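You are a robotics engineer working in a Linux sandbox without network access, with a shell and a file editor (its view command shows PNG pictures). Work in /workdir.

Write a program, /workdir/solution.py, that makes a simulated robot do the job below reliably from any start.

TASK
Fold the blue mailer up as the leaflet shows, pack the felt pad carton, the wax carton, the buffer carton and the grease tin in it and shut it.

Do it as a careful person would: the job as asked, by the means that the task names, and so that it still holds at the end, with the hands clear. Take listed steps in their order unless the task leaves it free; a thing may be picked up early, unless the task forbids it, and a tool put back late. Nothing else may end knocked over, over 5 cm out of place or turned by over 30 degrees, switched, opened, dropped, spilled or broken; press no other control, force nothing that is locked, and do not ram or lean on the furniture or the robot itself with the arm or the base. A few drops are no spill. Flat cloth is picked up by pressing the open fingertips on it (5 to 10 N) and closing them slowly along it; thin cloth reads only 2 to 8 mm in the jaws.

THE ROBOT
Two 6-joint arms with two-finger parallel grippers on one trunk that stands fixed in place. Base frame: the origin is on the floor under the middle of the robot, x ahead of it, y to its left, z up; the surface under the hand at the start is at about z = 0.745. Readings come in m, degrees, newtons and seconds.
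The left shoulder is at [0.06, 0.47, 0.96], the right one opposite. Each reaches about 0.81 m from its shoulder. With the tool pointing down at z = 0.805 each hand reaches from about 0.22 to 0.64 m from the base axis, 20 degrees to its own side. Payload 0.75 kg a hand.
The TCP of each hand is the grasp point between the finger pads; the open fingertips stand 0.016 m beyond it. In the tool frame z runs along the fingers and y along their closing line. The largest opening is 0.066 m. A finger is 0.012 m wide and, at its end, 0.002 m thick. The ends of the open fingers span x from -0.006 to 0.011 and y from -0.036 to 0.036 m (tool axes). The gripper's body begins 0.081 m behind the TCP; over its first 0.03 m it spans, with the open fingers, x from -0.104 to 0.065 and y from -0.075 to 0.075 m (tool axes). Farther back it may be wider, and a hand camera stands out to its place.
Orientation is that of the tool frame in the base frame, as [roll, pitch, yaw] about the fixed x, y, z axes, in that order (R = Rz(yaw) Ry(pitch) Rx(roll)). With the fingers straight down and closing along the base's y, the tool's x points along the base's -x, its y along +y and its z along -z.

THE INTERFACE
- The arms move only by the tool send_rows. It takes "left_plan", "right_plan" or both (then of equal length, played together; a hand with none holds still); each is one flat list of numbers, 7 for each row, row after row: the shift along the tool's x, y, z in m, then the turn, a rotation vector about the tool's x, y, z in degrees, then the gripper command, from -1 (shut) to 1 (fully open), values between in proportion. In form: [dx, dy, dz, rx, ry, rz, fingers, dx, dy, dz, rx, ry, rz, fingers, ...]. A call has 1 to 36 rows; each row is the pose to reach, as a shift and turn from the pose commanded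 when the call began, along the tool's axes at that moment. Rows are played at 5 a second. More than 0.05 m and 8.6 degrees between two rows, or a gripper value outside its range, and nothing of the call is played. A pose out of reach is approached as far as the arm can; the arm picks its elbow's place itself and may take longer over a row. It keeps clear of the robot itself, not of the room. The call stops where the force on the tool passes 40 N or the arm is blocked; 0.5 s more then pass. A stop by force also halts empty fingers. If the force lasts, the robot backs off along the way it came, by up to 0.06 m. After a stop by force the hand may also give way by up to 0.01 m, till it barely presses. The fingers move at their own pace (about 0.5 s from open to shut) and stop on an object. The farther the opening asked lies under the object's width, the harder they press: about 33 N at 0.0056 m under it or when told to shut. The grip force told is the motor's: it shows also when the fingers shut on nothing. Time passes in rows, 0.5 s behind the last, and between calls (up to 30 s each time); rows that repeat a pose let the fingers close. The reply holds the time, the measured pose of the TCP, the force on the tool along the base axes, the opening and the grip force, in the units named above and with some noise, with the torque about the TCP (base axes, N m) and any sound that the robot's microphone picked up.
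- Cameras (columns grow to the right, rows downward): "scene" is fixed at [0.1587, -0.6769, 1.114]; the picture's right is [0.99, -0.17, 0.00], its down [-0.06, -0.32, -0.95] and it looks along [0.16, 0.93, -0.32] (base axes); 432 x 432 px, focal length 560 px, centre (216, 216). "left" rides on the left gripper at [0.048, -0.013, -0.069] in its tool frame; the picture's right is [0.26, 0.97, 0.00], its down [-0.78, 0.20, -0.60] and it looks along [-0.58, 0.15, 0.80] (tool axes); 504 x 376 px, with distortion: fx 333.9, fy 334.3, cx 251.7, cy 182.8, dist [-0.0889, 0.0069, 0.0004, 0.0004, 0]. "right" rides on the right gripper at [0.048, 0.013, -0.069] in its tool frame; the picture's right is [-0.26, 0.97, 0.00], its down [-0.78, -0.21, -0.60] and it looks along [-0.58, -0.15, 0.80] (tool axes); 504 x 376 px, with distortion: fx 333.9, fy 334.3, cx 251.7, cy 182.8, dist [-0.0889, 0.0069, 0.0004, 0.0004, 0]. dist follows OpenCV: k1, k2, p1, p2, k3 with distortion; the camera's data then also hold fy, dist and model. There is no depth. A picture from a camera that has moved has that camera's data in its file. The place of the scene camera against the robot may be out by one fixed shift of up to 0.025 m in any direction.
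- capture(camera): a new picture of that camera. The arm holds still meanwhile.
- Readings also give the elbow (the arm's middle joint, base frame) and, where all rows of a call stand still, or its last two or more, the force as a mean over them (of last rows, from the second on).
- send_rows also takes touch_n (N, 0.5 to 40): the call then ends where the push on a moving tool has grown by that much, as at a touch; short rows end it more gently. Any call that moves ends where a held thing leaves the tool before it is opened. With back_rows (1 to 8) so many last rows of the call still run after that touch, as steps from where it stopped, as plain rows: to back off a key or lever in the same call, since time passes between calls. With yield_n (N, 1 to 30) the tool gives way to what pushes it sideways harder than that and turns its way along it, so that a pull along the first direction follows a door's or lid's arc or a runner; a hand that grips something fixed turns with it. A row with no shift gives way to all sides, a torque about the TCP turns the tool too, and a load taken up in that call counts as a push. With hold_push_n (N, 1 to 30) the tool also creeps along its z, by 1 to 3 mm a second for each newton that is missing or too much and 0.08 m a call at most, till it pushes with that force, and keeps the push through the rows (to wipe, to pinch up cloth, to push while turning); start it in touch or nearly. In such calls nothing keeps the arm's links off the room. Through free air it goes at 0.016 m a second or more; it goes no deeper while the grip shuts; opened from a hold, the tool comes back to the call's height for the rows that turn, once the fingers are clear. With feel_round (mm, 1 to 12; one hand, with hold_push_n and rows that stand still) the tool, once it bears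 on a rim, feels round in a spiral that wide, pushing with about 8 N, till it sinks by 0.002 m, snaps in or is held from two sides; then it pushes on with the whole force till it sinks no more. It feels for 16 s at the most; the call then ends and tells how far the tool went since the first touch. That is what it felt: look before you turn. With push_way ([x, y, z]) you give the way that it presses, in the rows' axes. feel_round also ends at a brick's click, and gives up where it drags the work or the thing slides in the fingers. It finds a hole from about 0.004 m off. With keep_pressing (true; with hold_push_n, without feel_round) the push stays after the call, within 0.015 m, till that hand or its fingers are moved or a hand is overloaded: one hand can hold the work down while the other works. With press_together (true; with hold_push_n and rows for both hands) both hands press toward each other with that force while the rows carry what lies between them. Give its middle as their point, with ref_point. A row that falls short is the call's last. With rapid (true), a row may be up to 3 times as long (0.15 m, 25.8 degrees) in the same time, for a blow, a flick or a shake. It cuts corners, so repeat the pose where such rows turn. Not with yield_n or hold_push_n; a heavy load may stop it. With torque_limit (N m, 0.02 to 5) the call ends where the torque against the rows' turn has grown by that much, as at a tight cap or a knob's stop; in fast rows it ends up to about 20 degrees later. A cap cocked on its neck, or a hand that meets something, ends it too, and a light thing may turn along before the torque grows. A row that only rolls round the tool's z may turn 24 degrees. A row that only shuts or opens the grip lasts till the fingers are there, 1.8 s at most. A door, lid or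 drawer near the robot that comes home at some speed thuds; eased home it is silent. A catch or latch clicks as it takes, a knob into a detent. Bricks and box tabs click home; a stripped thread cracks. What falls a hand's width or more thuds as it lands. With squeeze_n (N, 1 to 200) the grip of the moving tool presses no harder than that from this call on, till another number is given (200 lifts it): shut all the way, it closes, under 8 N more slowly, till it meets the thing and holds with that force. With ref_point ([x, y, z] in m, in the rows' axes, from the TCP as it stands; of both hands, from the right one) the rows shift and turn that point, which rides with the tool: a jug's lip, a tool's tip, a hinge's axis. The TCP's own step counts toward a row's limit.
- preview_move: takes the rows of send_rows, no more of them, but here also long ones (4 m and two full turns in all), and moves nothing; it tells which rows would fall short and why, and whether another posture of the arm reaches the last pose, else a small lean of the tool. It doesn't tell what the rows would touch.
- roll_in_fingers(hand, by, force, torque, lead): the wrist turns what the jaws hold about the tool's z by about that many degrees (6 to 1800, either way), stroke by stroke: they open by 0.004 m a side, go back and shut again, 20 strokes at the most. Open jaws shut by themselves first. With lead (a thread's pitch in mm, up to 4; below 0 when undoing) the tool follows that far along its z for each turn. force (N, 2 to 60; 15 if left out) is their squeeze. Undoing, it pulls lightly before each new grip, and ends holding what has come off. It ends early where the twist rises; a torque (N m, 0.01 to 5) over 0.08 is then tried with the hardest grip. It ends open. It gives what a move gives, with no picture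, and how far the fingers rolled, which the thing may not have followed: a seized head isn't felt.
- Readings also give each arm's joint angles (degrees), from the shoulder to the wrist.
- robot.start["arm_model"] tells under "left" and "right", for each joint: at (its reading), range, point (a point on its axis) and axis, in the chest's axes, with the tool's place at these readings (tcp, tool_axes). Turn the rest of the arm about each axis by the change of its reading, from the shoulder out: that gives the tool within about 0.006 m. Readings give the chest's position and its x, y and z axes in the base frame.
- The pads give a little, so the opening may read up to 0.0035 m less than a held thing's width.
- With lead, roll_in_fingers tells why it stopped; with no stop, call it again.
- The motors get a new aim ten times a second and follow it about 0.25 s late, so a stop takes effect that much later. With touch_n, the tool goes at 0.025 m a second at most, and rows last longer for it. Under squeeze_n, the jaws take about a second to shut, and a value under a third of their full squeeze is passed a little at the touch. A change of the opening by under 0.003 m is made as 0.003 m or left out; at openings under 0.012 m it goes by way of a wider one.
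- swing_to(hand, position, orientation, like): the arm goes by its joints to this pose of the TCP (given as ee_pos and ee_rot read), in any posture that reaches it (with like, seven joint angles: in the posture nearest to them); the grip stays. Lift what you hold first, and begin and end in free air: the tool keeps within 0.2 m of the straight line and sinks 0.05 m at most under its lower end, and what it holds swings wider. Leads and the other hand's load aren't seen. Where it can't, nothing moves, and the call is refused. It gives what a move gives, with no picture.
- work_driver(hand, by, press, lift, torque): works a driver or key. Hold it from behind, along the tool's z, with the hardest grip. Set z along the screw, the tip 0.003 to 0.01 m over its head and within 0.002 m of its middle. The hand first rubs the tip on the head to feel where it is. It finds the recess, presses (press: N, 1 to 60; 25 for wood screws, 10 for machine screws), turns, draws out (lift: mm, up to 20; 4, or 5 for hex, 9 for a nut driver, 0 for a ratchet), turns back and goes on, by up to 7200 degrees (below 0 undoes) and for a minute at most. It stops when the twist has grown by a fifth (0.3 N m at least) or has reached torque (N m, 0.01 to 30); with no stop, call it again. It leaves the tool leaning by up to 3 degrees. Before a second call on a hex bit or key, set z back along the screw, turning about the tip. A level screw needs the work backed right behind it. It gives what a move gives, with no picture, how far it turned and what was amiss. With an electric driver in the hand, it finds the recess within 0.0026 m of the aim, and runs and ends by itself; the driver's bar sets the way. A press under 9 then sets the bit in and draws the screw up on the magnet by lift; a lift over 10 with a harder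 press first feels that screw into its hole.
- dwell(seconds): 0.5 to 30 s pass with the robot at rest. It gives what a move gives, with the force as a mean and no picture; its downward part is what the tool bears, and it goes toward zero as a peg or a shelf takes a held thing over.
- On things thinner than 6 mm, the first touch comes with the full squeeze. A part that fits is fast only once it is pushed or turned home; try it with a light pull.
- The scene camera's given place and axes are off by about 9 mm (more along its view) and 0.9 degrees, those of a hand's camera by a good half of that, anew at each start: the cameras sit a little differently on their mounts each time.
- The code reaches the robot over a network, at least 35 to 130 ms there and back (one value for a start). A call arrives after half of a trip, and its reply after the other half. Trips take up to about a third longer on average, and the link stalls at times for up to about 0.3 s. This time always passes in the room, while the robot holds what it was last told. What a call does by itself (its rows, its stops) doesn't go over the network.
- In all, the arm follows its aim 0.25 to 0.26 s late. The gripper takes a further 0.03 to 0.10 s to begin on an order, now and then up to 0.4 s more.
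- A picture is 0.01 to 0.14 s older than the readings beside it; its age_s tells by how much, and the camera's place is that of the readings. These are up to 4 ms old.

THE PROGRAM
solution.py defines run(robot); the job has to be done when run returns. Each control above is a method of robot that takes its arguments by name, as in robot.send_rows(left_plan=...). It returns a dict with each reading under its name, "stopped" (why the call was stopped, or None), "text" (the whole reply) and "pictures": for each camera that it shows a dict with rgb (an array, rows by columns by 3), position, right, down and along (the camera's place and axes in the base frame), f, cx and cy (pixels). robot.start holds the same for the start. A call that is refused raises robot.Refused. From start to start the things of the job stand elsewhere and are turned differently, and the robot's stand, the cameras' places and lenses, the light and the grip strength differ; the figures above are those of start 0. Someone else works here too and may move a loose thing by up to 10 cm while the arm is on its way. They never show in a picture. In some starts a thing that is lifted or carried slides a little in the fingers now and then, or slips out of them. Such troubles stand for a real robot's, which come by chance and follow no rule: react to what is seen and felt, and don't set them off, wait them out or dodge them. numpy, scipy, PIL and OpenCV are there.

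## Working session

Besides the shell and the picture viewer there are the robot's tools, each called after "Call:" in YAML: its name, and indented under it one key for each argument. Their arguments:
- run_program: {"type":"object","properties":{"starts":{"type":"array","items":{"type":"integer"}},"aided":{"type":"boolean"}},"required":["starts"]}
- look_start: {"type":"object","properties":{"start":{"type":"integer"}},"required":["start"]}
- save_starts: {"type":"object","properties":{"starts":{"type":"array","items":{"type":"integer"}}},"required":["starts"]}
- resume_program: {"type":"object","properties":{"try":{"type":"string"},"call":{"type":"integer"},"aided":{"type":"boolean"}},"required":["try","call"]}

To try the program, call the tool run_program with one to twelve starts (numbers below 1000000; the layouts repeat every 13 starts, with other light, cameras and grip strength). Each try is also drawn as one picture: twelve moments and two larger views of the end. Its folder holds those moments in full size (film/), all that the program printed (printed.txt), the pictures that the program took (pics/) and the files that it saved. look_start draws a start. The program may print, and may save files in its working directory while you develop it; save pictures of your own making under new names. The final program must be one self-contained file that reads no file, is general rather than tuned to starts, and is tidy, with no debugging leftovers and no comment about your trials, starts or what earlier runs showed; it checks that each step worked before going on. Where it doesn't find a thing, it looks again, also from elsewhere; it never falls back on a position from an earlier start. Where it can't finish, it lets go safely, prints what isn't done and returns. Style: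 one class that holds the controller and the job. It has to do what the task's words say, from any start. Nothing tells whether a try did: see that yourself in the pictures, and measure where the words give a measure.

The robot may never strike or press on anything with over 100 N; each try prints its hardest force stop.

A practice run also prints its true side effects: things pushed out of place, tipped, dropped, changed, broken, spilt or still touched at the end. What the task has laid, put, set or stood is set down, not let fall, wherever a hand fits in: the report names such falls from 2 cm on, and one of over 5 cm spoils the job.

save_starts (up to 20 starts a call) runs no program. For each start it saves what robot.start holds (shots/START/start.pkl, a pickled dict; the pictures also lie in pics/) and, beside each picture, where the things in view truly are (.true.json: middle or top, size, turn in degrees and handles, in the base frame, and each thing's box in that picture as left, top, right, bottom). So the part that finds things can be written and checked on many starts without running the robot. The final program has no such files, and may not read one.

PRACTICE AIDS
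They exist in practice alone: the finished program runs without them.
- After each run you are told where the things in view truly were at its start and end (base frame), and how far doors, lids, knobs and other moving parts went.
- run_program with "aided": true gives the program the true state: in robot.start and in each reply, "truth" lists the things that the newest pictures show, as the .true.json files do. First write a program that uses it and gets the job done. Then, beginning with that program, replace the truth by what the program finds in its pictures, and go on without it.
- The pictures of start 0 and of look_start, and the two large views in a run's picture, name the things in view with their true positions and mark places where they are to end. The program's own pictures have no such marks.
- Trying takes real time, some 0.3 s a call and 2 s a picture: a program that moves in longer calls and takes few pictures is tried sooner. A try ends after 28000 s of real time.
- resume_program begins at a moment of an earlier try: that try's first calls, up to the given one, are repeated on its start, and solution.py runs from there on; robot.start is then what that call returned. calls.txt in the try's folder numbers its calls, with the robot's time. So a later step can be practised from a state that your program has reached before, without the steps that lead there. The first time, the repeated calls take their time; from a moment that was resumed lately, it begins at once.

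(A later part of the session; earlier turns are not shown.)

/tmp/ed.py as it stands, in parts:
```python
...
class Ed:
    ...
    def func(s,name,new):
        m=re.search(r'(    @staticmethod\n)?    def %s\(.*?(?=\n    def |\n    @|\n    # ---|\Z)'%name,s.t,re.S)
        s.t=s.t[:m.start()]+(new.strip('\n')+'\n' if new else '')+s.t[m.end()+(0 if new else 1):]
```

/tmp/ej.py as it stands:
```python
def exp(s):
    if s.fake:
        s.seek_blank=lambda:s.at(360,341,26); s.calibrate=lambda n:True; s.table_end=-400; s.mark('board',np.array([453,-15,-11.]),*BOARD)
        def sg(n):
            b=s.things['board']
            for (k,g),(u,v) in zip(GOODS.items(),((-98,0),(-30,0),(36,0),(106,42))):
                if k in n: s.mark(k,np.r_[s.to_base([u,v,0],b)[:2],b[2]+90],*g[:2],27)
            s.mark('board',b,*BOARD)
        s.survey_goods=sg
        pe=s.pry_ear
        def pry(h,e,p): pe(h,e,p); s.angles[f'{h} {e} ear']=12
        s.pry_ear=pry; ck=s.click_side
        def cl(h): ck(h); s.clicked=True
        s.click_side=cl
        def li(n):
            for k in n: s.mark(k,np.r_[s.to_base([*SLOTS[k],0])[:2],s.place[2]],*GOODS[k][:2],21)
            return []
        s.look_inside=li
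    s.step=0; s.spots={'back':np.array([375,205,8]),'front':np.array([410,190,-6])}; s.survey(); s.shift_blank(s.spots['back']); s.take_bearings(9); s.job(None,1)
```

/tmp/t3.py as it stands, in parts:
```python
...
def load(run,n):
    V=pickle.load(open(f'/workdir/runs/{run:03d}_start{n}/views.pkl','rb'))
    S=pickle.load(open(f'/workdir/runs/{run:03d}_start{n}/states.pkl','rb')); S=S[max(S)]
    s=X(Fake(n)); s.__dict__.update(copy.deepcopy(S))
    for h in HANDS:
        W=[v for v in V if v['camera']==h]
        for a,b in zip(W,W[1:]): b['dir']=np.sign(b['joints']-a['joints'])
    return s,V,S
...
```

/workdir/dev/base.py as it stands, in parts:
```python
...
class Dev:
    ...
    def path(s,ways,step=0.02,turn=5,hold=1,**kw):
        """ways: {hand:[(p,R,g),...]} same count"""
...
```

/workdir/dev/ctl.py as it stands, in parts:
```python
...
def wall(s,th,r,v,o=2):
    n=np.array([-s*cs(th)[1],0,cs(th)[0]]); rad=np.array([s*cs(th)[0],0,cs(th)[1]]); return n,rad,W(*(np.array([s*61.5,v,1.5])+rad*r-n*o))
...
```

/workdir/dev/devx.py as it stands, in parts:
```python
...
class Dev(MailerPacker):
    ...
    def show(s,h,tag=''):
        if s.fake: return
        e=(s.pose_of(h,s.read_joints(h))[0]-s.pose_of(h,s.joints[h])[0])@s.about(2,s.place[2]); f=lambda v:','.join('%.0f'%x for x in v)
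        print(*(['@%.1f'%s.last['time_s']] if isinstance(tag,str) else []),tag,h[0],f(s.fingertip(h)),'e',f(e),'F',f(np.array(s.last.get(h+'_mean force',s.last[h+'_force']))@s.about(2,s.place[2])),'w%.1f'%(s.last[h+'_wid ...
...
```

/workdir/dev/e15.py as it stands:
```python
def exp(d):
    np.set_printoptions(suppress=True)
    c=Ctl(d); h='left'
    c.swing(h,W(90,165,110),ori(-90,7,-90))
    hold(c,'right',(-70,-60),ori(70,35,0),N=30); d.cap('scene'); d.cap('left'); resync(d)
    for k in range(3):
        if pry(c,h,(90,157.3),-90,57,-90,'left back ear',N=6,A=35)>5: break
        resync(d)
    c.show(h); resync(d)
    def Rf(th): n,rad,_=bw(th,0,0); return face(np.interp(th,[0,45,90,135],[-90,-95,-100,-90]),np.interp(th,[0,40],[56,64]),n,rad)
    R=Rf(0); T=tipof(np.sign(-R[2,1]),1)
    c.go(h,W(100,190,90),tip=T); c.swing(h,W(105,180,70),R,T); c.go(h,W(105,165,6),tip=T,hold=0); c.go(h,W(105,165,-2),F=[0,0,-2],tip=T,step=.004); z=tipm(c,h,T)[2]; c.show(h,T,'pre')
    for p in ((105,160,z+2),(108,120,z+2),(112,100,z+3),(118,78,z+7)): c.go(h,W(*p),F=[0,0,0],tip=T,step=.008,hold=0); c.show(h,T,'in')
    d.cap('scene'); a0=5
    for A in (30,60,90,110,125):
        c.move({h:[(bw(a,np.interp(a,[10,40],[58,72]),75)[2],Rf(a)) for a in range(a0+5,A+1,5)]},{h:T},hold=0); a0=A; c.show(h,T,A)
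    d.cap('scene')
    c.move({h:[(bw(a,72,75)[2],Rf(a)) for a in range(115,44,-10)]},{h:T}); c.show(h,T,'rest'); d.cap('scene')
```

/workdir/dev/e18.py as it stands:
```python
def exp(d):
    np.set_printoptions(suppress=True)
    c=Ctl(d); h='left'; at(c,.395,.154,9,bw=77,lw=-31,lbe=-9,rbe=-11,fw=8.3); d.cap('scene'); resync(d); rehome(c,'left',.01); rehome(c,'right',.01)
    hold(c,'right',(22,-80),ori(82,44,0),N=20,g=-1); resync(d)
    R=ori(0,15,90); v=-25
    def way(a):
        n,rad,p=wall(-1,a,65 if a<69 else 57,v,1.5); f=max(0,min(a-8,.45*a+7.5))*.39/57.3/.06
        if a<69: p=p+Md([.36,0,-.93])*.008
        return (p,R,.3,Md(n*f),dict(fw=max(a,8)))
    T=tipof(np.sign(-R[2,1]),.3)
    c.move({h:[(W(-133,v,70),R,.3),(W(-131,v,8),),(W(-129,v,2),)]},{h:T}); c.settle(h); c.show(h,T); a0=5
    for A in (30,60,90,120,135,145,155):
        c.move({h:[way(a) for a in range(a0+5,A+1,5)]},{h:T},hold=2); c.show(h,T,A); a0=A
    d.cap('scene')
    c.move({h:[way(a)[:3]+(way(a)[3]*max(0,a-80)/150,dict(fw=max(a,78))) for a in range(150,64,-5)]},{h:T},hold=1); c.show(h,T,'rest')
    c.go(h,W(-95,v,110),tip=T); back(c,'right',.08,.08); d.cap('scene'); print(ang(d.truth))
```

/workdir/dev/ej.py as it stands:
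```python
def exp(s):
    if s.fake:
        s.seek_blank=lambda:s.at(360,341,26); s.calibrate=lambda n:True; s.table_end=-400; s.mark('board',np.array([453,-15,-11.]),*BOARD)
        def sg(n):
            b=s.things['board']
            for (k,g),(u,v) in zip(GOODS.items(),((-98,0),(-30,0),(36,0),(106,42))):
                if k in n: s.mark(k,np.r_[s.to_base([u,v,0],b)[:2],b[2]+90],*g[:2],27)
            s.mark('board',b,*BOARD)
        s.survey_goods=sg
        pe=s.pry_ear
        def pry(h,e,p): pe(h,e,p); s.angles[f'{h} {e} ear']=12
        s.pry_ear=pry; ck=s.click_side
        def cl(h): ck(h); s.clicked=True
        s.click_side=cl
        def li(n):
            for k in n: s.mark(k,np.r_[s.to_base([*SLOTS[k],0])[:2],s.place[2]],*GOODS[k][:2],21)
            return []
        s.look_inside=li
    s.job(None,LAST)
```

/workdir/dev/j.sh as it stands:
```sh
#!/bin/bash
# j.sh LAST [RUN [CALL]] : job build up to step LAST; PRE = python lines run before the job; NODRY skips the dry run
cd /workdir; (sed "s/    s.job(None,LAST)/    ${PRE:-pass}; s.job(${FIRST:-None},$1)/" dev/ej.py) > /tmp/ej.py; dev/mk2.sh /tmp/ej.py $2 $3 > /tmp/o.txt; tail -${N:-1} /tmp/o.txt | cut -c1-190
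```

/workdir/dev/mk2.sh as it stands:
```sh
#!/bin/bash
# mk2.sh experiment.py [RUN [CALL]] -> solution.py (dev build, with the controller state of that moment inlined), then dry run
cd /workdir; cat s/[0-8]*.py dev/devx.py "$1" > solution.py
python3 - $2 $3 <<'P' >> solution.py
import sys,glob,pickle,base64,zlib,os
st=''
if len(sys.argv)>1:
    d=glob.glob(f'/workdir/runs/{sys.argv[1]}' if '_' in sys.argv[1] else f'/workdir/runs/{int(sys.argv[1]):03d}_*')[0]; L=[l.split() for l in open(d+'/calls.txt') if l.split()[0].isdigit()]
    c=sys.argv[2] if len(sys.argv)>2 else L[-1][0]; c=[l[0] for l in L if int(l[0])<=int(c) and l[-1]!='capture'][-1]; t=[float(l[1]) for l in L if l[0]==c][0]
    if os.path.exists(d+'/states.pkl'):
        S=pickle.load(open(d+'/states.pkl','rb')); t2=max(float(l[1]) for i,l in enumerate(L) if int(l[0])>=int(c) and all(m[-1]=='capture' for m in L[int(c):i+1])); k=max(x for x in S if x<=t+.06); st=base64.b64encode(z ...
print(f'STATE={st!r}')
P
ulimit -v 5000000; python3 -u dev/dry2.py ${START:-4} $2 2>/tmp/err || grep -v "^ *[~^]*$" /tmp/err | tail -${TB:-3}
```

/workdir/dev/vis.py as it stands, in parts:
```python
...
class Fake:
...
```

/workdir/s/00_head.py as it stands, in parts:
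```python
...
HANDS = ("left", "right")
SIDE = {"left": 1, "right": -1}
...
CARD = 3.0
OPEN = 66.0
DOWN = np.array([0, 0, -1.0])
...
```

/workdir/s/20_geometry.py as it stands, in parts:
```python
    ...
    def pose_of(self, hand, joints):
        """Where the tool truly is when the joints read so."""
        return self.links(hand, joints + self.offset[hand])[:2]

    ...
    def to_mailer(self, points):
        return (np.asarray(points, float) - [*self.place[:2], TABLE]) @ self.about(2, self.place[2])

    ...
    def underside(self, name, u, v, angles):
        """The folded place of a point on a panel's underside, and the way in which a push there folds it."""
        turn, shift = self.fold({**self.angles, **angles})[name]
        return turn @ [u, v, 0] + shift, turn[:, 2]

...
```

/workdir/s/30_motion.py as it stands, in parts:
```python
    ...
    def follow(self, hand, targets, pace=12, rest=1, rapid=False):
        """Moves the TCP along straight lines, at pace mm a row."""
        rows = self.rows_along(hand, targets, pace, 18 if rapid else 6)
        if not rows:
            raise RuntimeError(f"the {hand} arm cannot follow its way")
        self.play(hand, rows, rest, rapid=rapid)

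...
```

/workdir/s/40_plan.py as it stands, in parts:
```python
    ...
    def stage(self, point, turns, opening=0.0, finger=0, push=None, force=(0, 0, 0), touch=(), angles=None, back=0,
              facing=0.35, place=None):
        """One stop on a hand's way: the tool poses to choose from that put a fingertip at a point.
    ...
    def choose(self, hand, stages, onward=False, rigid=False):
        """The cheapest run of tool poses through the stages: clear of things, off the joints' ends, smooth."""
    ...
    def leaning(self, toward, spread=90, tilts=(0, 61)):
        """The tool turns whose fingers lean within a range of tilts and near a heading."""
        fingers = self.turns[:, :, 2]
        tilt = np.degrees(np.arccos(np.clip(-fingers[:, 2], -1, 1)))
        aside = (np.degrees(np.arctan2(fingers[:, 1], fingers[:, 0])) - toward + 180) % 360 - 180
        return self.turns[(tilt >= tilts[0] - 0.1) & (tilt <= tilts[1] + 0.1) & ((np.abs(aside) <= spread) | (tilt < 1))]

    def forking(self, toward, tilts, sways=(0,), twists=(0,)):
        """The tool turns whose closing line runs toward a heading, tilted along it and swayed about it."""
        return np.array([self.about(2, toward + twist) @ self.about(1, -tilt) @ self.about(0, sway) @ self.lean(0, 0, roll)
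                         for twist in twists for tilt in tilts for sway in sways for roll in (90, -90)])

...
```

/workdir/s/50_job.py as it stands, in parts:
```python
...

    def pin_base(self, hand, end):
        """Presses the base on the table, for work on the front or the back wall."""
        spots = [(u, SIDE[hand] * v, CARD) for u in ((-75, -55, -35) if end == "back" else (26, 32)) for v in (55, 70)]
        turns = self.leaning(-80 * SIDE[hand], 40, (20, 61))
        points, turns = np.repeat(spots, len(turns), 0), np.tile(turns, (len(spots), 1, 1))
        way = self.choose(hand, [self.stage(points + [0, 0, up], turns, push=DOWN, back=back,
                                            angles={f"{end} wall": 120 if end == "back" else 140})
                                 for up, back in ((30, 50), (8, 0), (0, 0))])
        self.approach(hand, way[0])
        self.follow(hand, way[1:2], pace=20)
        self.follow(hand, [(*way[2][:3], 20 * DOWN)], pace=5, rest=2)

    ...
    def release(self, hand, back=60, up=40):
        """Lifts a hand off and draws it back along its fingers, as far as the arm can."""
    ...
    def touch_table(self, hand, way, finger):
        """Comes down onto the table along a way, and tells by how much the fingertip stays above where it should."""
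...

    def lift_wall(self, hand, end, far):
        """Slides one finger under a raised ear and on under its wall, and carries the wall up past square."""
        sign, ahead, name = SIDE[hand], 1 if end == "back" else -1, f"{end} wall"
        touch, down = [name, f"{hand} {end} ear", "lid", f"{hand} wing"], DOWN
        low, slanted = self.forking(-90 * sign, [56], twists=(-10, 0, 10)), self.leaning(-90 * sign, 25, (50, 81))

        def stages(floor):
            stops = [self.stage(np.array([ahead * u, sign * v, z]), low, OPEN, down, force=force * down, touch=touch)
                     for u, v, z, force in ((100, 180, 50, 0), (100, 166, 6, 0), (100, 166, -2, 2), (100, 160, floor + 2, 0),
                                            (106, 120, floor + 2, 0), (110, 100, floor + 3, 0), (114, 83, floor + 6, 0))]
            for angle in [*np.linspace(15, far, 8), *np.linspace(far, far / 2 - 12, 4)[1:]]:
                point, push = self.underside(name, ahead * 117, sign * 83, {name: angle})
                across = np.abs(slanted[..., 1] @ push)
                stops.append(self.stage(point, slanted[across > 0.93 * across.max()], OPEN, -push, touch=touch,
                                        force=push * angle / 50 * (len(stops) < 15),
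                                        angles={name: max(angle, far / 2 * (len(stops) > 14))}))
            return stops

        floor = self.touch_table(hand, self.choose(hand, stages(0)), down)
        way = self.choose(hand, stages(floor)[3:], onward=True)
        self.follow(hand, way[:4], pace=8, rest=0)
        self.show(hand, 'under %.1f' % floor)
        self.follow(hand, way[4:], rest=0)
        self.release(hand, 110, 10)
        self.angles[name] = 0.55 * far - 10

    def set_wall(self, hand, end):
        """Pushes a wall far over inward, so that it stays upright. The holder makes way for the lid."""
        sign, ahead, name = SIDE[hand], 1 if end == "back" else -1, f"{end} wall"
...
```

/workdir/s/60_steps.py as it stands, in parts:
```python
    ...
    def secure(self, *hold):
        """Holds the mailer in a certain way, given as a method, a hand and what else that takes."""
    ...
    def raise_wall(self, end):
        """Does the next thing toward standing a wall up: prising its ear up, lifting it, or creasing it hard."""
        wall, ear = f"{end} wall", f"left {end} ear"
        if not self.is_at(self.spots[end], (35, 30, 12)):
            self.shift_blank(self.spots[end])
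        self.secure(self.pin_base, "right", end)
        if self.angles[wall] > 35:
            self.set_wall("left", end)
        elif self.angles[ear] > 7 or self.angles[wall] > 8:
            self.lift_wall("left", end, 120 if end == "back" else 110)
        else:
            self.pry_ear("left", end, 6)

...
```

Call:
resume_program:
  try: "093_start6"
  call: 55
  aided: true

```text
start 6: the program ran to its end; ended at 540 s after 202 calls; force stops 0; side effects: spares kit was pushed out of place; spares box front is still touched; picture: runs/095_start6/film.png
truly, at the start (base frame, m): blue mailer middle [0.36, 0.341, 0.746], turned -64.0 degrees; felt pad carton middle [0.549, -0.035, 0.763], turned -101.0 degrees; blue mailer inside top [0.364, 0.343, 0.748], turned -64.0 degrees; wax carton middle [0.483, -0.021, 0.763], turned -101.0 degrees; buffer carton middle [0.418, -0.008, 0.763], turned -101.0 degrees; grease tin middle [0.341, -0.036, 0.763], turned -101.0 degrees; spares board middle [0.453, -0.015, 0.749], turned -101.0 degrees; blue mailer right inner wall middle [0.453, 0.156, 0.746], turned to 0.0 degrees (shut 90.0, open 0.0); blue mailer right front ear middle [0.334, 0.186, 0.746], turned to -0.0 degrees (shut 90.0, open 0.0); blue mailer front wall middle [0.276, 0.3, 0.746], turned to 0.0 degrees (shut 90.0, open 0.0); blue mailer right wall top middle [0.437, 0.188, 0.746], turned to 0.0 degrees (shut 90.0, open 0.0); blue mailer back wall middle [0.444, 0.383, 0.746], turned to -0.0 degrees (shut 90.0, open 0.0); blue mailer left outer wall middle [0.299, 0.463, 0.746], turned to 0.0 degrees (shut 90.0, open 0.0); blue mailer right outer wall middle [0.421, 0.22, 0.746], turned to 0.0 degrees (shut 90.0, open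 0.0); blue mailer left front ear middle [0.22, 0.414, 0.746], turned to -0.0 degrees (shut 90.0, open 0.0); blue mailer left back ear middle [0.386, 0.497, 0.746], turned to 0.0 degrees (shut 90.0, open 0.0)
truly, at the end (base frame, m): blue mailer middle [0.379, 0.215, 0.747], turned -82.0 degrees; blue mailer inside top [0.383, 0.216, 0.748], turned -82.0 degrees; wax carton middle [0.488, -0.199, 0.763], turned -98.0 degrees; buffer carton middle [0.423, -0.19, 0.763], turned -98.0 degrees; grease tin middle [0.347, -0.218, 0.763], turned -98.0 degrees; blue mailer right front ear middle [0.305, 0.076, 0.747], turned to 1.4 degrees (shut 90.0, open 0.0); blue mailer front wall middle [0.286, 0.202, 0.746], turned to 0.1 degrees (shut 90.0, open 0.0); blue mailer right outer wall middle [0.398, 0.08, 0.747], turned to 0.6 degrees (shut 90.0, open 0.0); blue mailer right wall top middle [0.403, 0.045, 0.747], turned to -0.0 degrees (shut 90.0, open 0.0); blue mailer right inner wall middle [0.407, 0.01, 0.748], turned to -0.0 degrees (shut 90.0, open 0.0); blue mailer right back ear middle [0.488, 0.102, 0.749], turned to 0.1 degrees (shut 90.0, open 0.0); blue mailer back wall middle [0.472, 0.228, 0.749], turned to 4.0 degrees (shut 90.0, open 0.0); blue mailer left inner wall middle [0.351, 0.42, 0.748], turned to 0.7 degrees (shut 90.0, open 0.0); blue mailer left front ear middle [0.27, 0.329, 0.747], turned to 0.1 degrees (shut 90.0, open 0.0); blue mailer left wall top middle [0.355, 0.385, 0.747], turned to 0.9 degrees (shut 90.0, open 0.0); blue mailer left outer wall middle [0.36, 0.35, 0.747], turned to 0.5 degrees (shut 90.0, open 0.0)
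truly, parts that move: blue mailer right inner wall turns from 90 (shut) to 0 (open) degrees: 0 at the start, 0 to 0 on the way, -0 at the end; blue mailer right front ear turns from 90 (shut) to 0 (open) degrees: -0 at the start, -0 to 3.4 on the way, 1.4 at the end; blue mailer front wall turns from 90 (shut) to 0 (open) degrees: 0 at the start, 0 to 21.8 on the way, 0.1 at the end; blue mailer right wall top turns from 90 (shut) to 0 (open) degrees: 0 at the start, 0 to 0 on the way, -0 at the end; blue mailer back wall turns from 90 (shut) to 0 (open) degrees: -0 at the start, -0 to 17.2 on the way, 4 at the end; blue mailer left outer wall turns from 90 (shut) to 0 (open) degrees: 0 at the start, -12.5 to 11.1 on the way, 0.5 at the end; blue mailer right outer wall turns from 90 (shut) to 0 (open) degrees: 0 at the start, 0 to 6.4 on the way, 0.6 at the end; blue mailer left front ear turns from 90 (shut) to 0 (open) degrees: -0 at the start, -0 to 0.1 on the way, 0.1 at the end
@121 obs0 0.08 359,343,27 e-1,2,1
@133 obs1 0.16 369,246,28 e2,-4,0
@152 obs2 0.12 378,220,11 e-1,2,1
== 0 back wall up @295
@310 obs3 0.10 379,221,11 e-0,3,1
@316 obs4 0.10 379,221,11 e-0,3,1
@330.7 floor 0.1 l 94,120,7 e 4,-3,3 F -5,7,2 w66.0  M381,216,9 lbe=2
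@332.2 pried l 90,102,38 e 0,-11,1 F 0,1,-5 w66.0  M382,216,9 lbe=3
@337 obs5 0.08 381,220,9 e-1,4,0 bw=-0 lbe=4?
@345.1 floor 1.0 l 93,121,7 e 3,-3,2 F -4,7,1 w66.0  M383,215,8
@346.7 pried l 91,104,40 e 1,-9,3 F 1,3,-4 w66.0  lbe=45
@351 obs6 0.08 383,219,8 e-0,4,0 bw=-0 lbe=18
@372.7 under 0.7 l 117,69,35 e 2,5,0 F -6,4,2 w66.0  M387,212,6 t4 lbe=29 fw=4
@390 obs7 0.10 385,218,6 e0,5,1 bw=1 lbe=20?
@408.0 under 0.6 l 117,69,35 e 2,5,1 F -6,3,4 w66.0  M385,212,5 t5 rfe=1
@424 obs8 0.08 384,218,6 e-0,5,0 bw=1 lbe=19?
@437.0 under 0.7 l 116,67,36 e 2,3,1 F -6,3,3 w66.0  M384,213,5 t5
@453 obs9 0.09 383,219,7 e1,5,1 bw=1 lbe=20?
@467.4 under 0.5 l 114,66,32 e 0,2,-3 F -2,2,-3 w66.0  M383,214,6 t4
@484 obs10 0.08 381,219,7 e0,4,0 bw=1 lbe=19?
@494.4 under 0.4 l 115,67,34 e 1,3,-0 F -7,2,3 w66.0  M382,214,6 t5
@510 obs11 0.08 380,220,8 e0,5,1 bw=1 lbe=19?
@521.3 under 0.6 l 115,67,33 e 1,3,-1 F -7,3,3 w66.0  M381,215,7 t5
@539 obs12 0.10 379,220,8 e0,5,0 bw=3 lbe=20?
ERR it did not get the back wall up
 M379,215,8 fw=0 bw=4
```

```bash
cd /workdir; cat dev/e16.py | cut -c1-330; grep -n "hold" dev/e15.py dev/e17.py dev/e18.py | cut -c1-260
```

```text
def stage1(c):
    d=c.d; h='left'
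    c.swing(h,W(90,165,110),ori(-90,7,-90))
    hold(c,'right',(-70,-60),ori(70,35,0),N=22); d.cap('scene'); resync(d)
    for k in range(3):
        if pry(c,h,(90,157.3),-90,57,-90,'left back ear',N=6,A=35)>5: break
        resync(d)
    resync(d)
    def Rf(th): n,rad,_=bw(th,0,0); return face(np.interp(th,[0,45,90,135],[-90,-95,-100,-90]),np.interp(th,[0,40],[56,64]),n,rad)
    R=Rf(0); T=tipof(np.sign(-R[2,1]),1)
    c.go(h,W(100,190,90),tip=T); c.swing(h,W(105,180,70),R,T); c.go(h,W(105,165,6),tip=T,hold=0); c.go(h,W(105,165,-2),F=[0,0,-2],tip=T,step=.004); z=tipm(c,h,T)[2]
    c.move({h:[(W(*p),R,1,[0,0,0]) for p in ((105,160,z+2),(108,120,z+2),(112,100,z+3),(118,78,z+7))]},{h:T},step=.008,hold=0)
    c.move({h:[(bw(a,np.interp(a,[10,40],[58,72]),75)[2],Rf(a)) for a in range(10,126,5)]},{h:T},hold=0)
    c.move({h:[(bw(a,72,75)[2],Rf(a)) for a in range(115,44,-10)]},{h:T},hold=0)
    p,R=c.des[h]; c.go(h,p-R[:,2]*.11,tip=np.zeros(3)); c.show(h,T,'rest')
def R2(th): return ori(np.interp(th,[50,85],[-110,-148]),np.interp(th,[50,85,120,175],[62,52,45,28]),60)
def exp(d):
    np.set_printoptions(suppress=True)
    c=Ctl(d); h='left'; stage1(c); d.cap('scene'); resync(d)
    R=R2(50); p=bw(46,58,80)[2]
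    c.move({h:[(p-R[:,2]*.12,R,-1),(p,R)]},hold=1); c.show(h,T0,'in')
    def way(a):
        n,rad,p=bw(a,np.interp(a,[90,120],[60,57]),np.interp(a,[55,85],[80,55])); f=max(0,min(a-58,.45*a+7.5))*.39/57.3/.06
        return (p,R2(a),-1,Md(n*f-rad*f*np.interp(a,[70,110,140,175],[0.3,.9,.6,.1])))
    for A in (70,90,105,120):
        c.move({h:[way(a) for a in (A-10,A-5,A)]},hold=1); c.show(h,T0,A)
    d.cap('scene')
    p,R=c.des['right']; c.move({'right':[(p+[0,0,.006],R,1,[0,0,0]),(p+Md([-.02,-.07,.03]),),(p+Md([0,-.2,.12]),)]},{'right':np.zeros(3)}); c.show(h,T0,'alone')
    for A in (135,150,165,180):
        c.move({h:[way(a) for a in (A-10,A-5,A)]},hold=1); c.show(h,T0,A)
        if A==150: d.cap('scene')
    d.cap('scene')
    for A in (150,120):
        c.move({h:[way(a)[:3]+(way(a)[3]*(A-80)/200,) for a in range(A+25,A-1,-5)]},hold=1); c.show(h,T0,A)
    c.move({h:[way(a)[:3]+([0,0,0],) for a in range(115,69,-5)]},hold=1); c.show(h,T0,'rest'); d.cap('scene')
    p,R=c.des[h]; c.go(h,p-R[:,2]*.12,tip=np.zeros(3)); c.show(h,T0,'rest')
dev/e15.py:5:    hold(c,'right',(-70,-60),ori(70,35,0),N=30); d.cap('scene'); d.cap('left'); resync(d)
dev/e15.py:12:    c.go(h,W(100,190,90),tip=T); c.swing(h,W(105,180,70),R,T); c.go(h,W(105,165,6),tip=T,hold=0); c.go(h,W(105,165,-2),F=[0,0,-2],tip=T,step=.004); z=tipm(c,h,T)[2]; c.show(h,T,'pre')
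dev/e15.py:13:    for p in ((105,160,z+2),(108,120,z+2),(112,100,z+3),(118,78,z+7)): c.go(h,W(*p),F=[0,0,0],tip=T,step=.008,hold=0); c.show(h,T,'in')
dev/e15.py:16:        c.move({h:[(bw(a,np.interp(a,[10,40],[58,72]),75)[2],Rf(a)) for a in range(a0+5,A+1,5)]},{h:T},hold=0); a0=A; c.show(h,T,A)
dev/e17.py:6:    hold(c,'right',(-20,-50),Rh,N=12,g=-1); c.go('right',W(30,-55,3),step=.008); back(c,'right',.12,.05); d.cap('scene'); at(c,.400,.153,10); resync(d)
dev/e17.py:13:    hold(c,'right',(22,-80),ori(82,44,0),N=20,g=-1); resync(d)
dev/e17.py:21:        c.move({h:[way(a) for a in range(a0+5,A+1,5)]},{h:T},hold=2); c.show(h,T,A); a0=A
dev/e17.py:23:    c.move({h:[way(a)[:3]+(way(a)[3]*max(0,a-80)/150,dict(fw=max(a,78))) for a in range(150,64,-5)]},{h:T},hold=1); c.show(h,T,'rest')
dev/e18.py:4:    hold(c,'right',(22,-80),ori(82,44,0),N=20,g=-1); resync(d)
dev/e18.py:13:        c.move({h:[way(a) for a in range(a0+5,A+1,5)]},{h:T},hold=2); c.show(h,T,A); a0=A
dev/e18.py:15:    c.move({h:[way(a)[:3]+(way(a)[3]*max(0,a-80)/150,dict(fw=max(a,78))) for a in range(150,64,-5)]},{h:T},hold=1); c.show(h,T,'rest')
```

```bash
cd /workdir; awk '$2>350 && $2<392' runs/095_start6/calls.txt | tr '\n' ';'; ls runs/095_start6/film; python3 - <<'P'
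import pickle,numpy as np,sys
sys.argv=['x']; exec(open('/workdir/dev/vis.py').read())
S=pickle.load(open('/workdir/runs/095_start6/states.pkl','rb')); s=Dev(Fake(6))
for t,st in S.items():
    if 350<t<392:
        s.__dict__.update(st)
        print(round(t,1),*[(s.to_mailer(s.pose_of(h,s.joints[h])[0]+s.pose_of(h,s.joints[h])[1]@[2,0,16]).round(),s.force[h].round()) for h in HANDS])
P
```

```text
168 350.9 s send_rows;169 351.0 s capture;170 351.1 s capture;171 356.4 s send_rows;172 357.2 s send_rows;173 358.5 s swing_to;174 362.3 s send_rows;175 363.9 s send_rows;176 364.9 s send_rows;177 365.9 s send_rows;178 366.9 s send_rows;179 367.9 s send_rows;180 369.4 s send_rows;181 372.7 s send_rows;182 377.1 s send_rows;183 380.9 s send_rows;184 382.7 s send_rows;185 387.4 s send_rows;186 390.0 s send_rows;187 390.1 s capture;188 390.2 s capture;00_112s.png
01_129s.png
02_152s.png
03_176s.png
04_224s.png
05_266s.png
06_316s.png
07_351s.png
08_424s.png
09_478s.png
10_539s.png
11_540s.png
350.9 (array([ 95., 226., 206.]), array([0., 0., 0.])) (array([-76., -70.,   6.]), array([  0.,   0., -20.]))
357.2 (array([283., 409.,  94.]), array([0., 0., 0.])) (array([-76., -70.,   6.]), array([  0.,   0., -20.]))
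362.3 (array([100., 161.,  78.]), array([0., 0., 0.])) (array([-76., -70.,   6.]), array([  0.,   0., -20.]))
363.9 (array([100., 147.,  34.]), array([0., 0., 0.])) (array([-76., -70.,   6.]), array([  0.,   0., -20.]))
364.9 (array([100., 147.,  34.]), array([0., 0., 0.])) (array([-76., -70.,   6.]), array([  0.,   0., -20.]))
365.9 (array([100., 147.,  34.]), array([0., 0., 0.])) (array([-76., -70.,   6.]), array([  0.,   0., -20.]))
366.9 (array([100., 147.,  34.]), array([0., 0., 0.])) (array([-76., -70.,   6.]), array([  0.,   0., -20.]))
367.9 (array([100., 147.,  34.]), array([0., 0., 0.])) (array([-76., -70.,   6.]), array([  0.,   0., -20.]))
369.4 (array([100., 147.,  26.]), array([ 0.,  0., -2.])) (array([-76., -70.,   6.]), array([  0.,   0., -20.]))
372.7 (array([114.,  64.,  35.]), array([0., 0., 0.])) (array([-76., -70.,   6.]), array([  0.,   0., -20.]))
380.9 (array([68., 83., 54.]), array([0., 0., 0.])) (array([-76., -70.,   6.]), array([  0.,   0., -20.]))
382.7 (array([ 83., 186., 101.]), array([0., 0., 0.])) (array([-76., -70.,   6.]), array([  0.,   0., -20.]))
390.0 (array([ -4., 279., 177.]), array([0., 0., 0.])) (array([-75., -72.,   6.]), array([  0.,   0., -20.]))
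```

View /workdir/runs/095_start6/film.png

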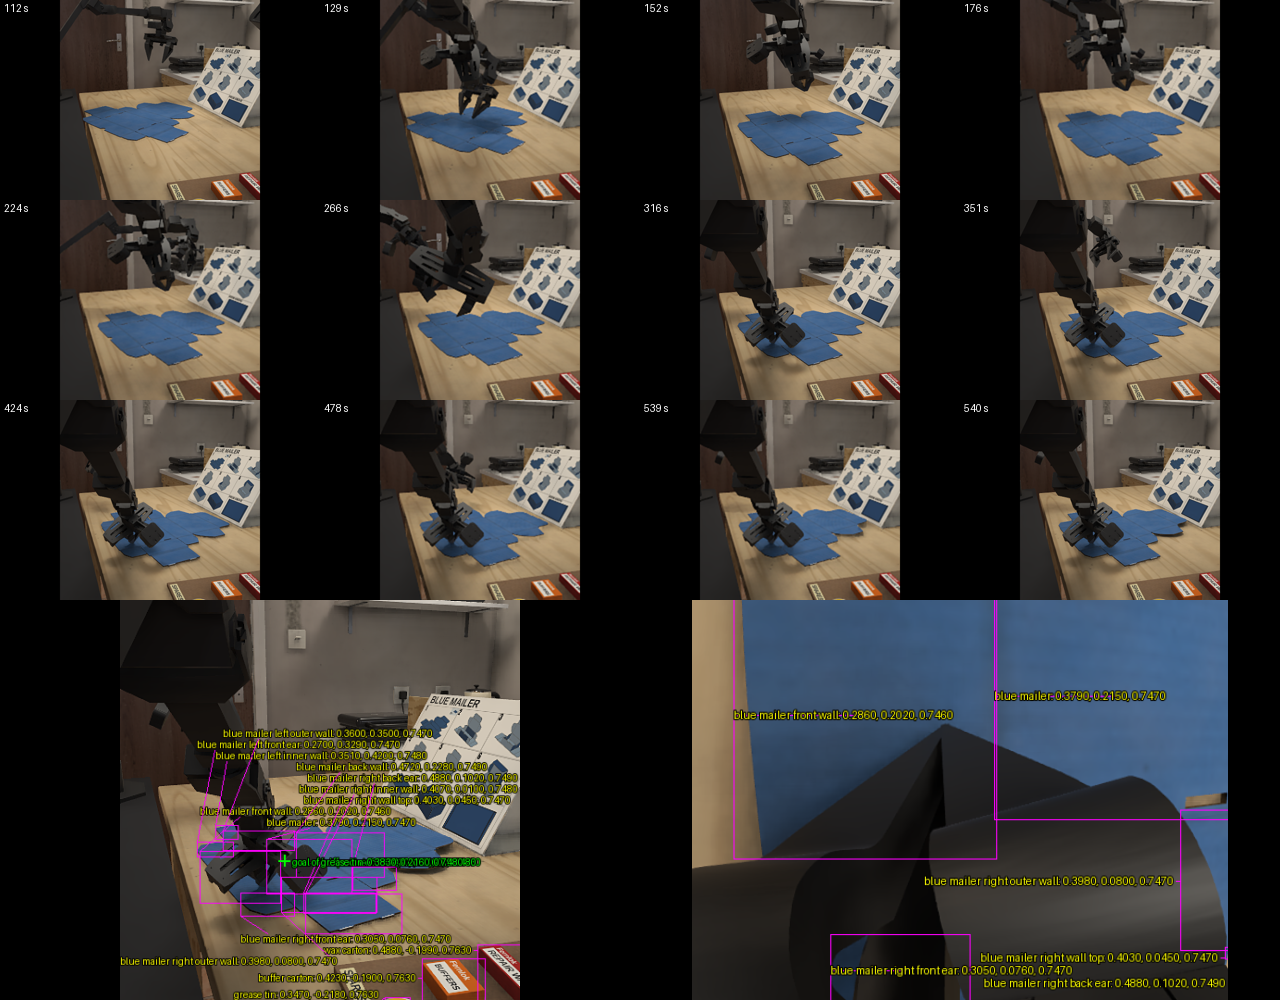

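```bash
cd /workdir
python3 - <<'P'
import sys; sys.path.insert(0,'/workdir/dev'); from ed import Ed
with Ed('s/50_job.py') as e:
    e.sub('''    def pin_base(self, hand, end):
        """Presses the base on the table, for work on the front or the back wall."""
        spots = [(u, SIDE[hand] * v, CARD) for u in ((-75, -55, -35) if end == "back" else (26, 32)) for v in (55, 70)]
''','''    def pin_base(self, hand, u, wall, angle):
        """Presses the base on the table at about this u, clear of a wall that is to swing to an angle."""
        spots = [(u + aside, SIDE[hand] * v, CARD) for aside in (-4, 4) for v in (50, 62)]
''')
    e.sub('''        way = self.choose(hand, [self.stage(points + [0, 0, up], turns, push=DOWN, back=back,
                                            angles={f"{end} wall": 120 if end == "back" else 140})
''','''        way = self.choose(hand, [self.stage(points + [0, 0, up], turns, push=DOWN, back=back, angles={wall: angle * (not up)})
''')
    e.sub("angles={wall: angle * (not up)})","angles=None if up else {wall: angle})")
with Ed('s/60_steps.py') as e:
    e.sub('''        self.secure(self.pin_base, "right", end)
        if self.angles[wall] > 35:
''','''        risen = self.angles[wall] > 32
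        self.secure(self.pin_base, "right", *((26, wall, 140) if end == "front" else (-44, wall, 120) if risen else (-16, wall, 100)))
        if risen:
''')
    e.sub('120 if end == "back" else 110)','105)')
P
N=30 PRE="s.step=0; s.spots={'back':np.array([375,205,8]),'front':np.array([410,190,-6])}" START=6 dev/j.sh 1 95 $(awk '$2>290 && $2<296 && $4=="send_rows"{c=$1}END{print c}' runs/095_start6/calls.txt) | grep -v "^park\|^survey"
```

```text
pry_ear l q5 56 cost 1 gap 40 40 40 40 40 40 40 40 40 40 40 | -145/12/-35 -145/12/-35 -145/12/-35 -145/12/-35
lift_wall l q5 -66 cost 108 gap 40 23 15 19 19 20 23 11 8 11 11 10 11 16 13 11 10 10 | -90/56/-90 -100/56/-90 -106/73/-164 -98/71/-142 lbe:b[ 30  40 -53] 11 lw:b[-48  46 -64] 17
lift_wall l q5 -62 cost 110 gap 16 16 17 20 11 8 11 11 10 11 16 13 11 10 10 | -90/56/-90 -98/71/-112 -106/73/-179 -98/71/-142 lbe:b[ 30  40 -53] 11 lw:b[-48  46 -64] 17
pin_base r q5 21 cost 3 gap 38 24 15 | 45/42/60 45/42/60 45/42/60
set_wall l q5 101 cost 123 gap 20 -4 -5 7 6 7 8 10 11 11 11 10 | -129/64/159 -153/67/-177 -135/57/-135 -143/50/-127 lw:f 0 lw:b[-44  16 -94] 2
== 1 front wall up @539
slide l q5 37 cost 4 gap 15 17 17 40 40 40 40 40 | -90/10/180 -90/10/180 -90/10/180 -90/10/180
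turn_blan l q5 60 cost 2 gap 23 26 20 29 29 26 34 | -146/36/-64 -146/36/-64 -146/36/-64 -146/36/-64
pin_base r q5 28 cost 32 gap 20 11 2 | 76/41/74 76/41/74 76/41/74 rfe:f 3 fw:f 4
pry_ear l q5 48 cost 2 gap 40 32 28 28 32 38 40 40 40 40 40 | -145/12/-35 -145/12/-35 -145/12/-35 -145/12/-35
pry_ear l q5 48 cost 1 gap 40 32 28 24 28 30 36 40 40 40 40 | -145/12/-35 -145/12/-35 -145/12/-35 -145/12/-35
lift_wall l q5 66 cost 72 gap 40 23 15 19 19 20 23 13 20 24 33 20 21 39 31 39 15 18 | -90/56/-90 -80/56/-90 -81/61/-24 -81/61/-39
lift_wall l q5 60 cost 85 gap 13 13 14 17 13 20 24 33 20 21 39 31 39 15 18 | -90/56/-90 -72/63/-63 -79/51/-11 -81/61/-39
set_wall l q5 -27 cost 55 gap 3 9 9 12 16 21 25 29 29 29 28 25 | -14/41/179 -0/40/-180 -0/40/-180 -0/40/-180 lfe:f 58 fw:f 59
dry ok: robot 216 s, cpu 10.5 s, max rotvec step 7.9state at 295.0 for 095_start6 call 140 time 295.0
```

Call:
resume_program:
  try: "095_start6"
  call: 140
  aided: true

```text
start 6: the program ran to its end; ended at 587 s after 155 calls; force stops 0; side effects: spares kit was pushed out of place; spares box is still touched; picture: runs/096_start6/film.png
truly, at the start (base frame, m): blue mailer middle [0.36, 0.341, 0.746], turned -64.0 degrees; felt pad carton middle [0.549, -0.035, 0.763], turned -101.0 degrees; blue mailer inside top [0.364, 0.343, 0.748], turned -64.0 degrees; wax carton middle [0.483, -0.021, 0.763], turned -101.0 degrees; buffer carton middle [0.418, -0.008, 0.763], turned -101.0 degrees; grease tin middle [0.341, -0.036, 0.763], turned -101.0 degrees; spares board middle [0.453, -0.015, 0.749], turned -101.0 degrees; blue mailer right inner wall middle [0.453, 0.156, 0.746], turned to 0.0 degrees (shut 90.0, open 0.0); blue mailer right front ear middle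 [0.334, 0.186, 0.746], turned to -0.0 degrees (shut 90.0, open 0.0); blue mailer front wall middle [0.276, 0.3, 0.746], turned to 0.0 degrees (shut 90.0, open 0.0); blue mailer right wall top middle [0.437, 0.188, 0.746], turned to 0.0 degrees (shut 90.0, open 0.0); blue mailer back wall middle [0.444, 0.383, 0.746], turned to -0.0 degrees (shut 90.0, open 0.0); blue mailer left outer wall middle [0.299, 0.463, 0.746], turned to 0.0 degrees (shut 90.0, open 0.0); blue mailer right outer wall middle [0.421, 0.22, 0.746], turned to 0.0 degrees (shut 90.0, open 0.0); blue mailer left front ear middle [0.22, 0.414, 0.746], turned to -0.0 degrees (shut 90.0, open 0.0); blue mailer left back ear middle [0.386, 0.497, 0.746], turned to 0.0 degrees (shut 90.0, open 0.0)
truly, at the end (base frame, m): blue mailer middle [0.374, 0.205, 0.746], turned -75.0 degrees; blue mailer inside top [0.377, 0.206, 0.748], turned -75.0 degrees; wax carton middle [0.488, -0.199, 0.763], turned -98.0 degrees; buffer carton middle [0.423, -0.19, 0.763], turned -98.0 degrees; grease tin middle [0.347, -0.218, 0.763], turned -98.0 degrees; blue mailer right outer wall middle [0.409, 0.074, 0.747], turned to 0.1 degrees (shut 90.0, open 0.0); blue mailer right front ear middle [0.317, 0.058, 0.748], turned to 1.1 degrees (shut 90.0, open 0.0); blue mailer front wall middle [0.283, 0.181, 0.747], turned to 1.0 degrees (shut 90.0, open 0.0); blue mailer right wall top middle [0.418, 0.039, 0.747], turned to 0.2 degrees (shut 90.0, open 0.0); blue mailer right back ear middle [0.491, 0.105, 0.763], turned to -1.2 degrees (shut 90.0, open 0.0); blue mailer right inner wall middle [0.427, 0.005, 0.747], turned to 0.0 degrees (shut 90.0, open 0.0); blue mailer back wall middle [0.459, 0.228, 0.765],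 turned to 33.8 degrees (shut 90.0, open 0.0); blue mailer left inner wall middle [0.32, 0.405, 0.747], turned to 0.0 degrees (shut 90.0, open 0.0); blue mailer right lid wing middle [0.564, 0.136, 0.817], turned to 0.0 degrees (shut 90.0, open 0.0); blue mailer left wall top middle [0.329, 0.371, 0.747], turned to -0.0 degrees (shut 90.0, open 0.0); blue mailer left front ear middle [0.251, 0.304, 0.747], turned to 0.1 degrees (shut 90.0, open 0.0)
truly, parts that move: blue mailer right inner wall turns from 90 (shut) to 0 (open) degrees: 0 at the start, 0 to 0.1 on the way, 0 at the end; blue mailer right front ear turns from 90 (shut) to 0 (open) degrees: -0 at the start, -0 to 13.9 on the way, 1.1 at the end; blue mailer front wall turns from 90 (shut) to 0 (open) degrees: 0 at the start, 0 to 1.5 on the way, 1 at the end; blue mailer right wall top turns from 90 (shut) to 0 (open) degrees: 0 at the start, 0 to 0.2 on the way, 0.2 at the end; blue mailer back wall turns from 90 (shut) to 0 (open) degrees: -0 at the start, -0 to 76 on the way, 33.8 at the end; blue mailer left outer wall turns from 90 (shut) to 0 (open) degrees: 0 at the start, -8.4 to 12.3 on the way, 0 at the end; blue mailer right outer wall turns from 90 (shut) to 0 (open) degrees: 0 at the start, 0 to 14.8 on the way, 0.1 at the end; blue mailer left front ear turns from 90 (shut) to 0 (open) degrees: -0 at the start, -0 to 0.1 on the way, 0.1 at the end
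== 0 back wall up @295
@301 obs0 0.10 378,220,11 e-1,2,1
@307 obs1 0.10 378,220,11 e-1,2,1
@323.5 floor 0.3 l 91,122,6 e 1,-1,2 F -5,8,1 w66.0  M380,217,10 lbe=1
@325.1 pried l 87,99,40 e -3,-14,3 F 0,1,-5 w66.0  M381,217,10
@330 obs2 0.09 380,219,10 e-1,2,-0 bw=-0 lbe=2?
@338.3 floor 1.1 l 93,122,7 e 3,-2,2 F -6,8,1 w66.0  M382,217,9 lbe=2
@339.9 pried l 94,110,40 e 4,-2,2 F 1,5,-3 w66.0  M382,216,9 lbe=37
@344 obs3 0.08 381,219,9 e-1,3,0 bw=-0 lbe=18?
@365.5 under 0.4 l 121,77,32 e 6,13,-2 F -4,6,2 w66.0  M388,215,6 lbe=36 bw=3
@381 obs4 0.08 382,219,10 e0,3,1 bw=0 lbe=18?
@394.6 under 0.9 l 121,75,35 e 7,11,-0 F -3,6,2 w66.0  M387,214,6 bw=8
@410 obs5 0.10 389,217,7 e-0,4,1 bw=29 lbe=19?
@424.1 under 0.7 l 112,65,36 e 1,1,1 F -6,2,5 w66.0  M389,213,6 lbe=19 rfe=1 bw=30 fw=1 rbe=-1
@440 obs6 0.09 379,219,13 e0,4,1 bw=31 lbe=20?
@454.1 under 0.6 l 110,66,36 e -0,1,1 F -5,3,4 w66.0  M379,215,12
@469 obs7 0.11 368,220,19 e-1,4,1 bw=31 lbe=19?
@480.7 under 0.8 l 111,65,35 e 0,0,0 F -5,2,4 w66.0  M369,217,18
@495 obs8 0.11 359,220,24 e-0,3,0 bw=33 lbe=19?
@526 obs9 0.13 380,230,10 e-2,2,0
@541 obs10 0.13 381,206,10 e-1,2,0
@546 obs11 0.12 381,206,10 e-1,2,0
@552 obs12 0.13 382,206,10 e-0,2,0
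@570.4 under 0.9 l 110,65,35 e -0,1,0 F -6,2,4 w65.6  M382,204,10
@586 obs13 0.11 374,208,15 e-0,3,0 bw=33 lbe=19?
ERR it did not get the back wall up
 M374,205,15 bw=34
```

```bash
cd /workdir; python3 - <<'P'
import sys; sys.path.insert(0,'/workdir/dev'); from ed import Ed
with Ed('s/50_job.py') as e:
    e.func('lift_wall','''
    def lift_wall(self, hand, end, far):
        """Slides one finger under a raised ear and on under its wall, and carries the wall up past square."""
        sign, ahead, name = SIDE[hand], 1 if end == "back" else -1, f"{end} wall"
        touch = [name, f"{hand} {end} ear", "lid", f"{hand} wing"]
        low, slanted = self.forking(-90 * sign, [56], twists=(-10, 0, 10)), self.leaning(-90 * sign, 25, (50, 81))

        def stages(floor):
            stops = [self.stage(np.array([ahead * u, sign * v, z]), low, OPEN, DOWN, force=force * DOWN, touch=touch)
                     for u, v, z, force in ((102, 180, 50, 0), (102, 166, 6, 0), (102, 166, -2, 2), (102, 160, floor + 2, 0),
                                            (111, 120, floor + 1, 0), (116, 96, floor + 1, 0), (117, 80, floor + 4, 0))]
            for angle in [*np.linspace(15, far, 8), *np.linspace(far, far / 2 - 12, 4)[1:]]:
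                reach = np.interp(angle, [15, 45], [117, 131 if end == "back" else 118])
                point, push = self.underside(name, ahead * reach, sign * np.interp(angle, [15, 45], [80, 72]), {name: angle})
                across, going = np.abs(slanted[..., 1] @ push), len(stops) < 15
                stops.append(self.stage(point, slanted[across > 0.93 * across.max()], OPEN, -push, touch=touch,
                                        force=going * push * (0.045 * angle + 0.75),
                                        angles={name: angle if going else max(angle, far / 2)}))
            return stops

        floor = self.touch_table(hand, self.choose(hand, stages(0)), DOWN)
        way = self.choose(hand, stages(floor)[3:], onward=True)
        self.follow(hand, way[:4], pace=10, rest=0)
        self.show(hand, 'under %.1f' % floor)
        self.follow(hand, way[4:], rest=0)
        self.release(hand, 110, 10)
        self.angles[name] = 0.55 * far - 10
''')
with Ed('s/60_steps.py') as e:
    e.sub('self.lift_wall("left", end, 105)','self.lift_wall("left", end, 112)')
P
N=30 PRE="s.trace=2; s.lift_wall('left','back',112); s.trace=0; s.survey('back wall','left back ear')" START=6 dev/j.sh 0 96 $(awk '$2>340 && $2<345 && $4=="send_rows"{c=$1}END{print c}' runs/096_start6/calls.txt) | grep -v "^park\|^survey"
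```

```text
lift_wall l q5 -74 cost 177 gap 40 23 15 19 18 18 21 9 4 2 2 4 10 9 13 7 3 2 | -100/56/-90 -100/56/-90 -113/76/-172 -97/81/-143 lbe:b[ 40  21 -61] 3 lw:b[-43  32 -70] 11
lift_wall l q5 -69 cost 196 gap 10 9 9 12 9 4 2 2 4 10 9 13 7 3 2 | -100/56/-90 -106/73/-104 -106/73/-179 -97/81/-143 lbe:b[ 40  21 -61] 3 lw:b[-43  32 -70] 11
== 0 back wall up @586
pin_base r q5 22 cost 4 gap 38 23 15 | 45/42/60 45/42/60 45/42/60
set_wall l q5 103 cost 103 gap 23 -1 -2 6 6 7 8 10 11 11 11 10 | -129/64/159 -141/64/171 -135/57/-135 -143/50/-127 lw:f 3 lw:b[-50  13 -91] 5
dry ok: robot 86 s, cpu 4.0 s, max rotvec step 8.1state at 344.1 for 096_start6 call 170 time 344.1
```

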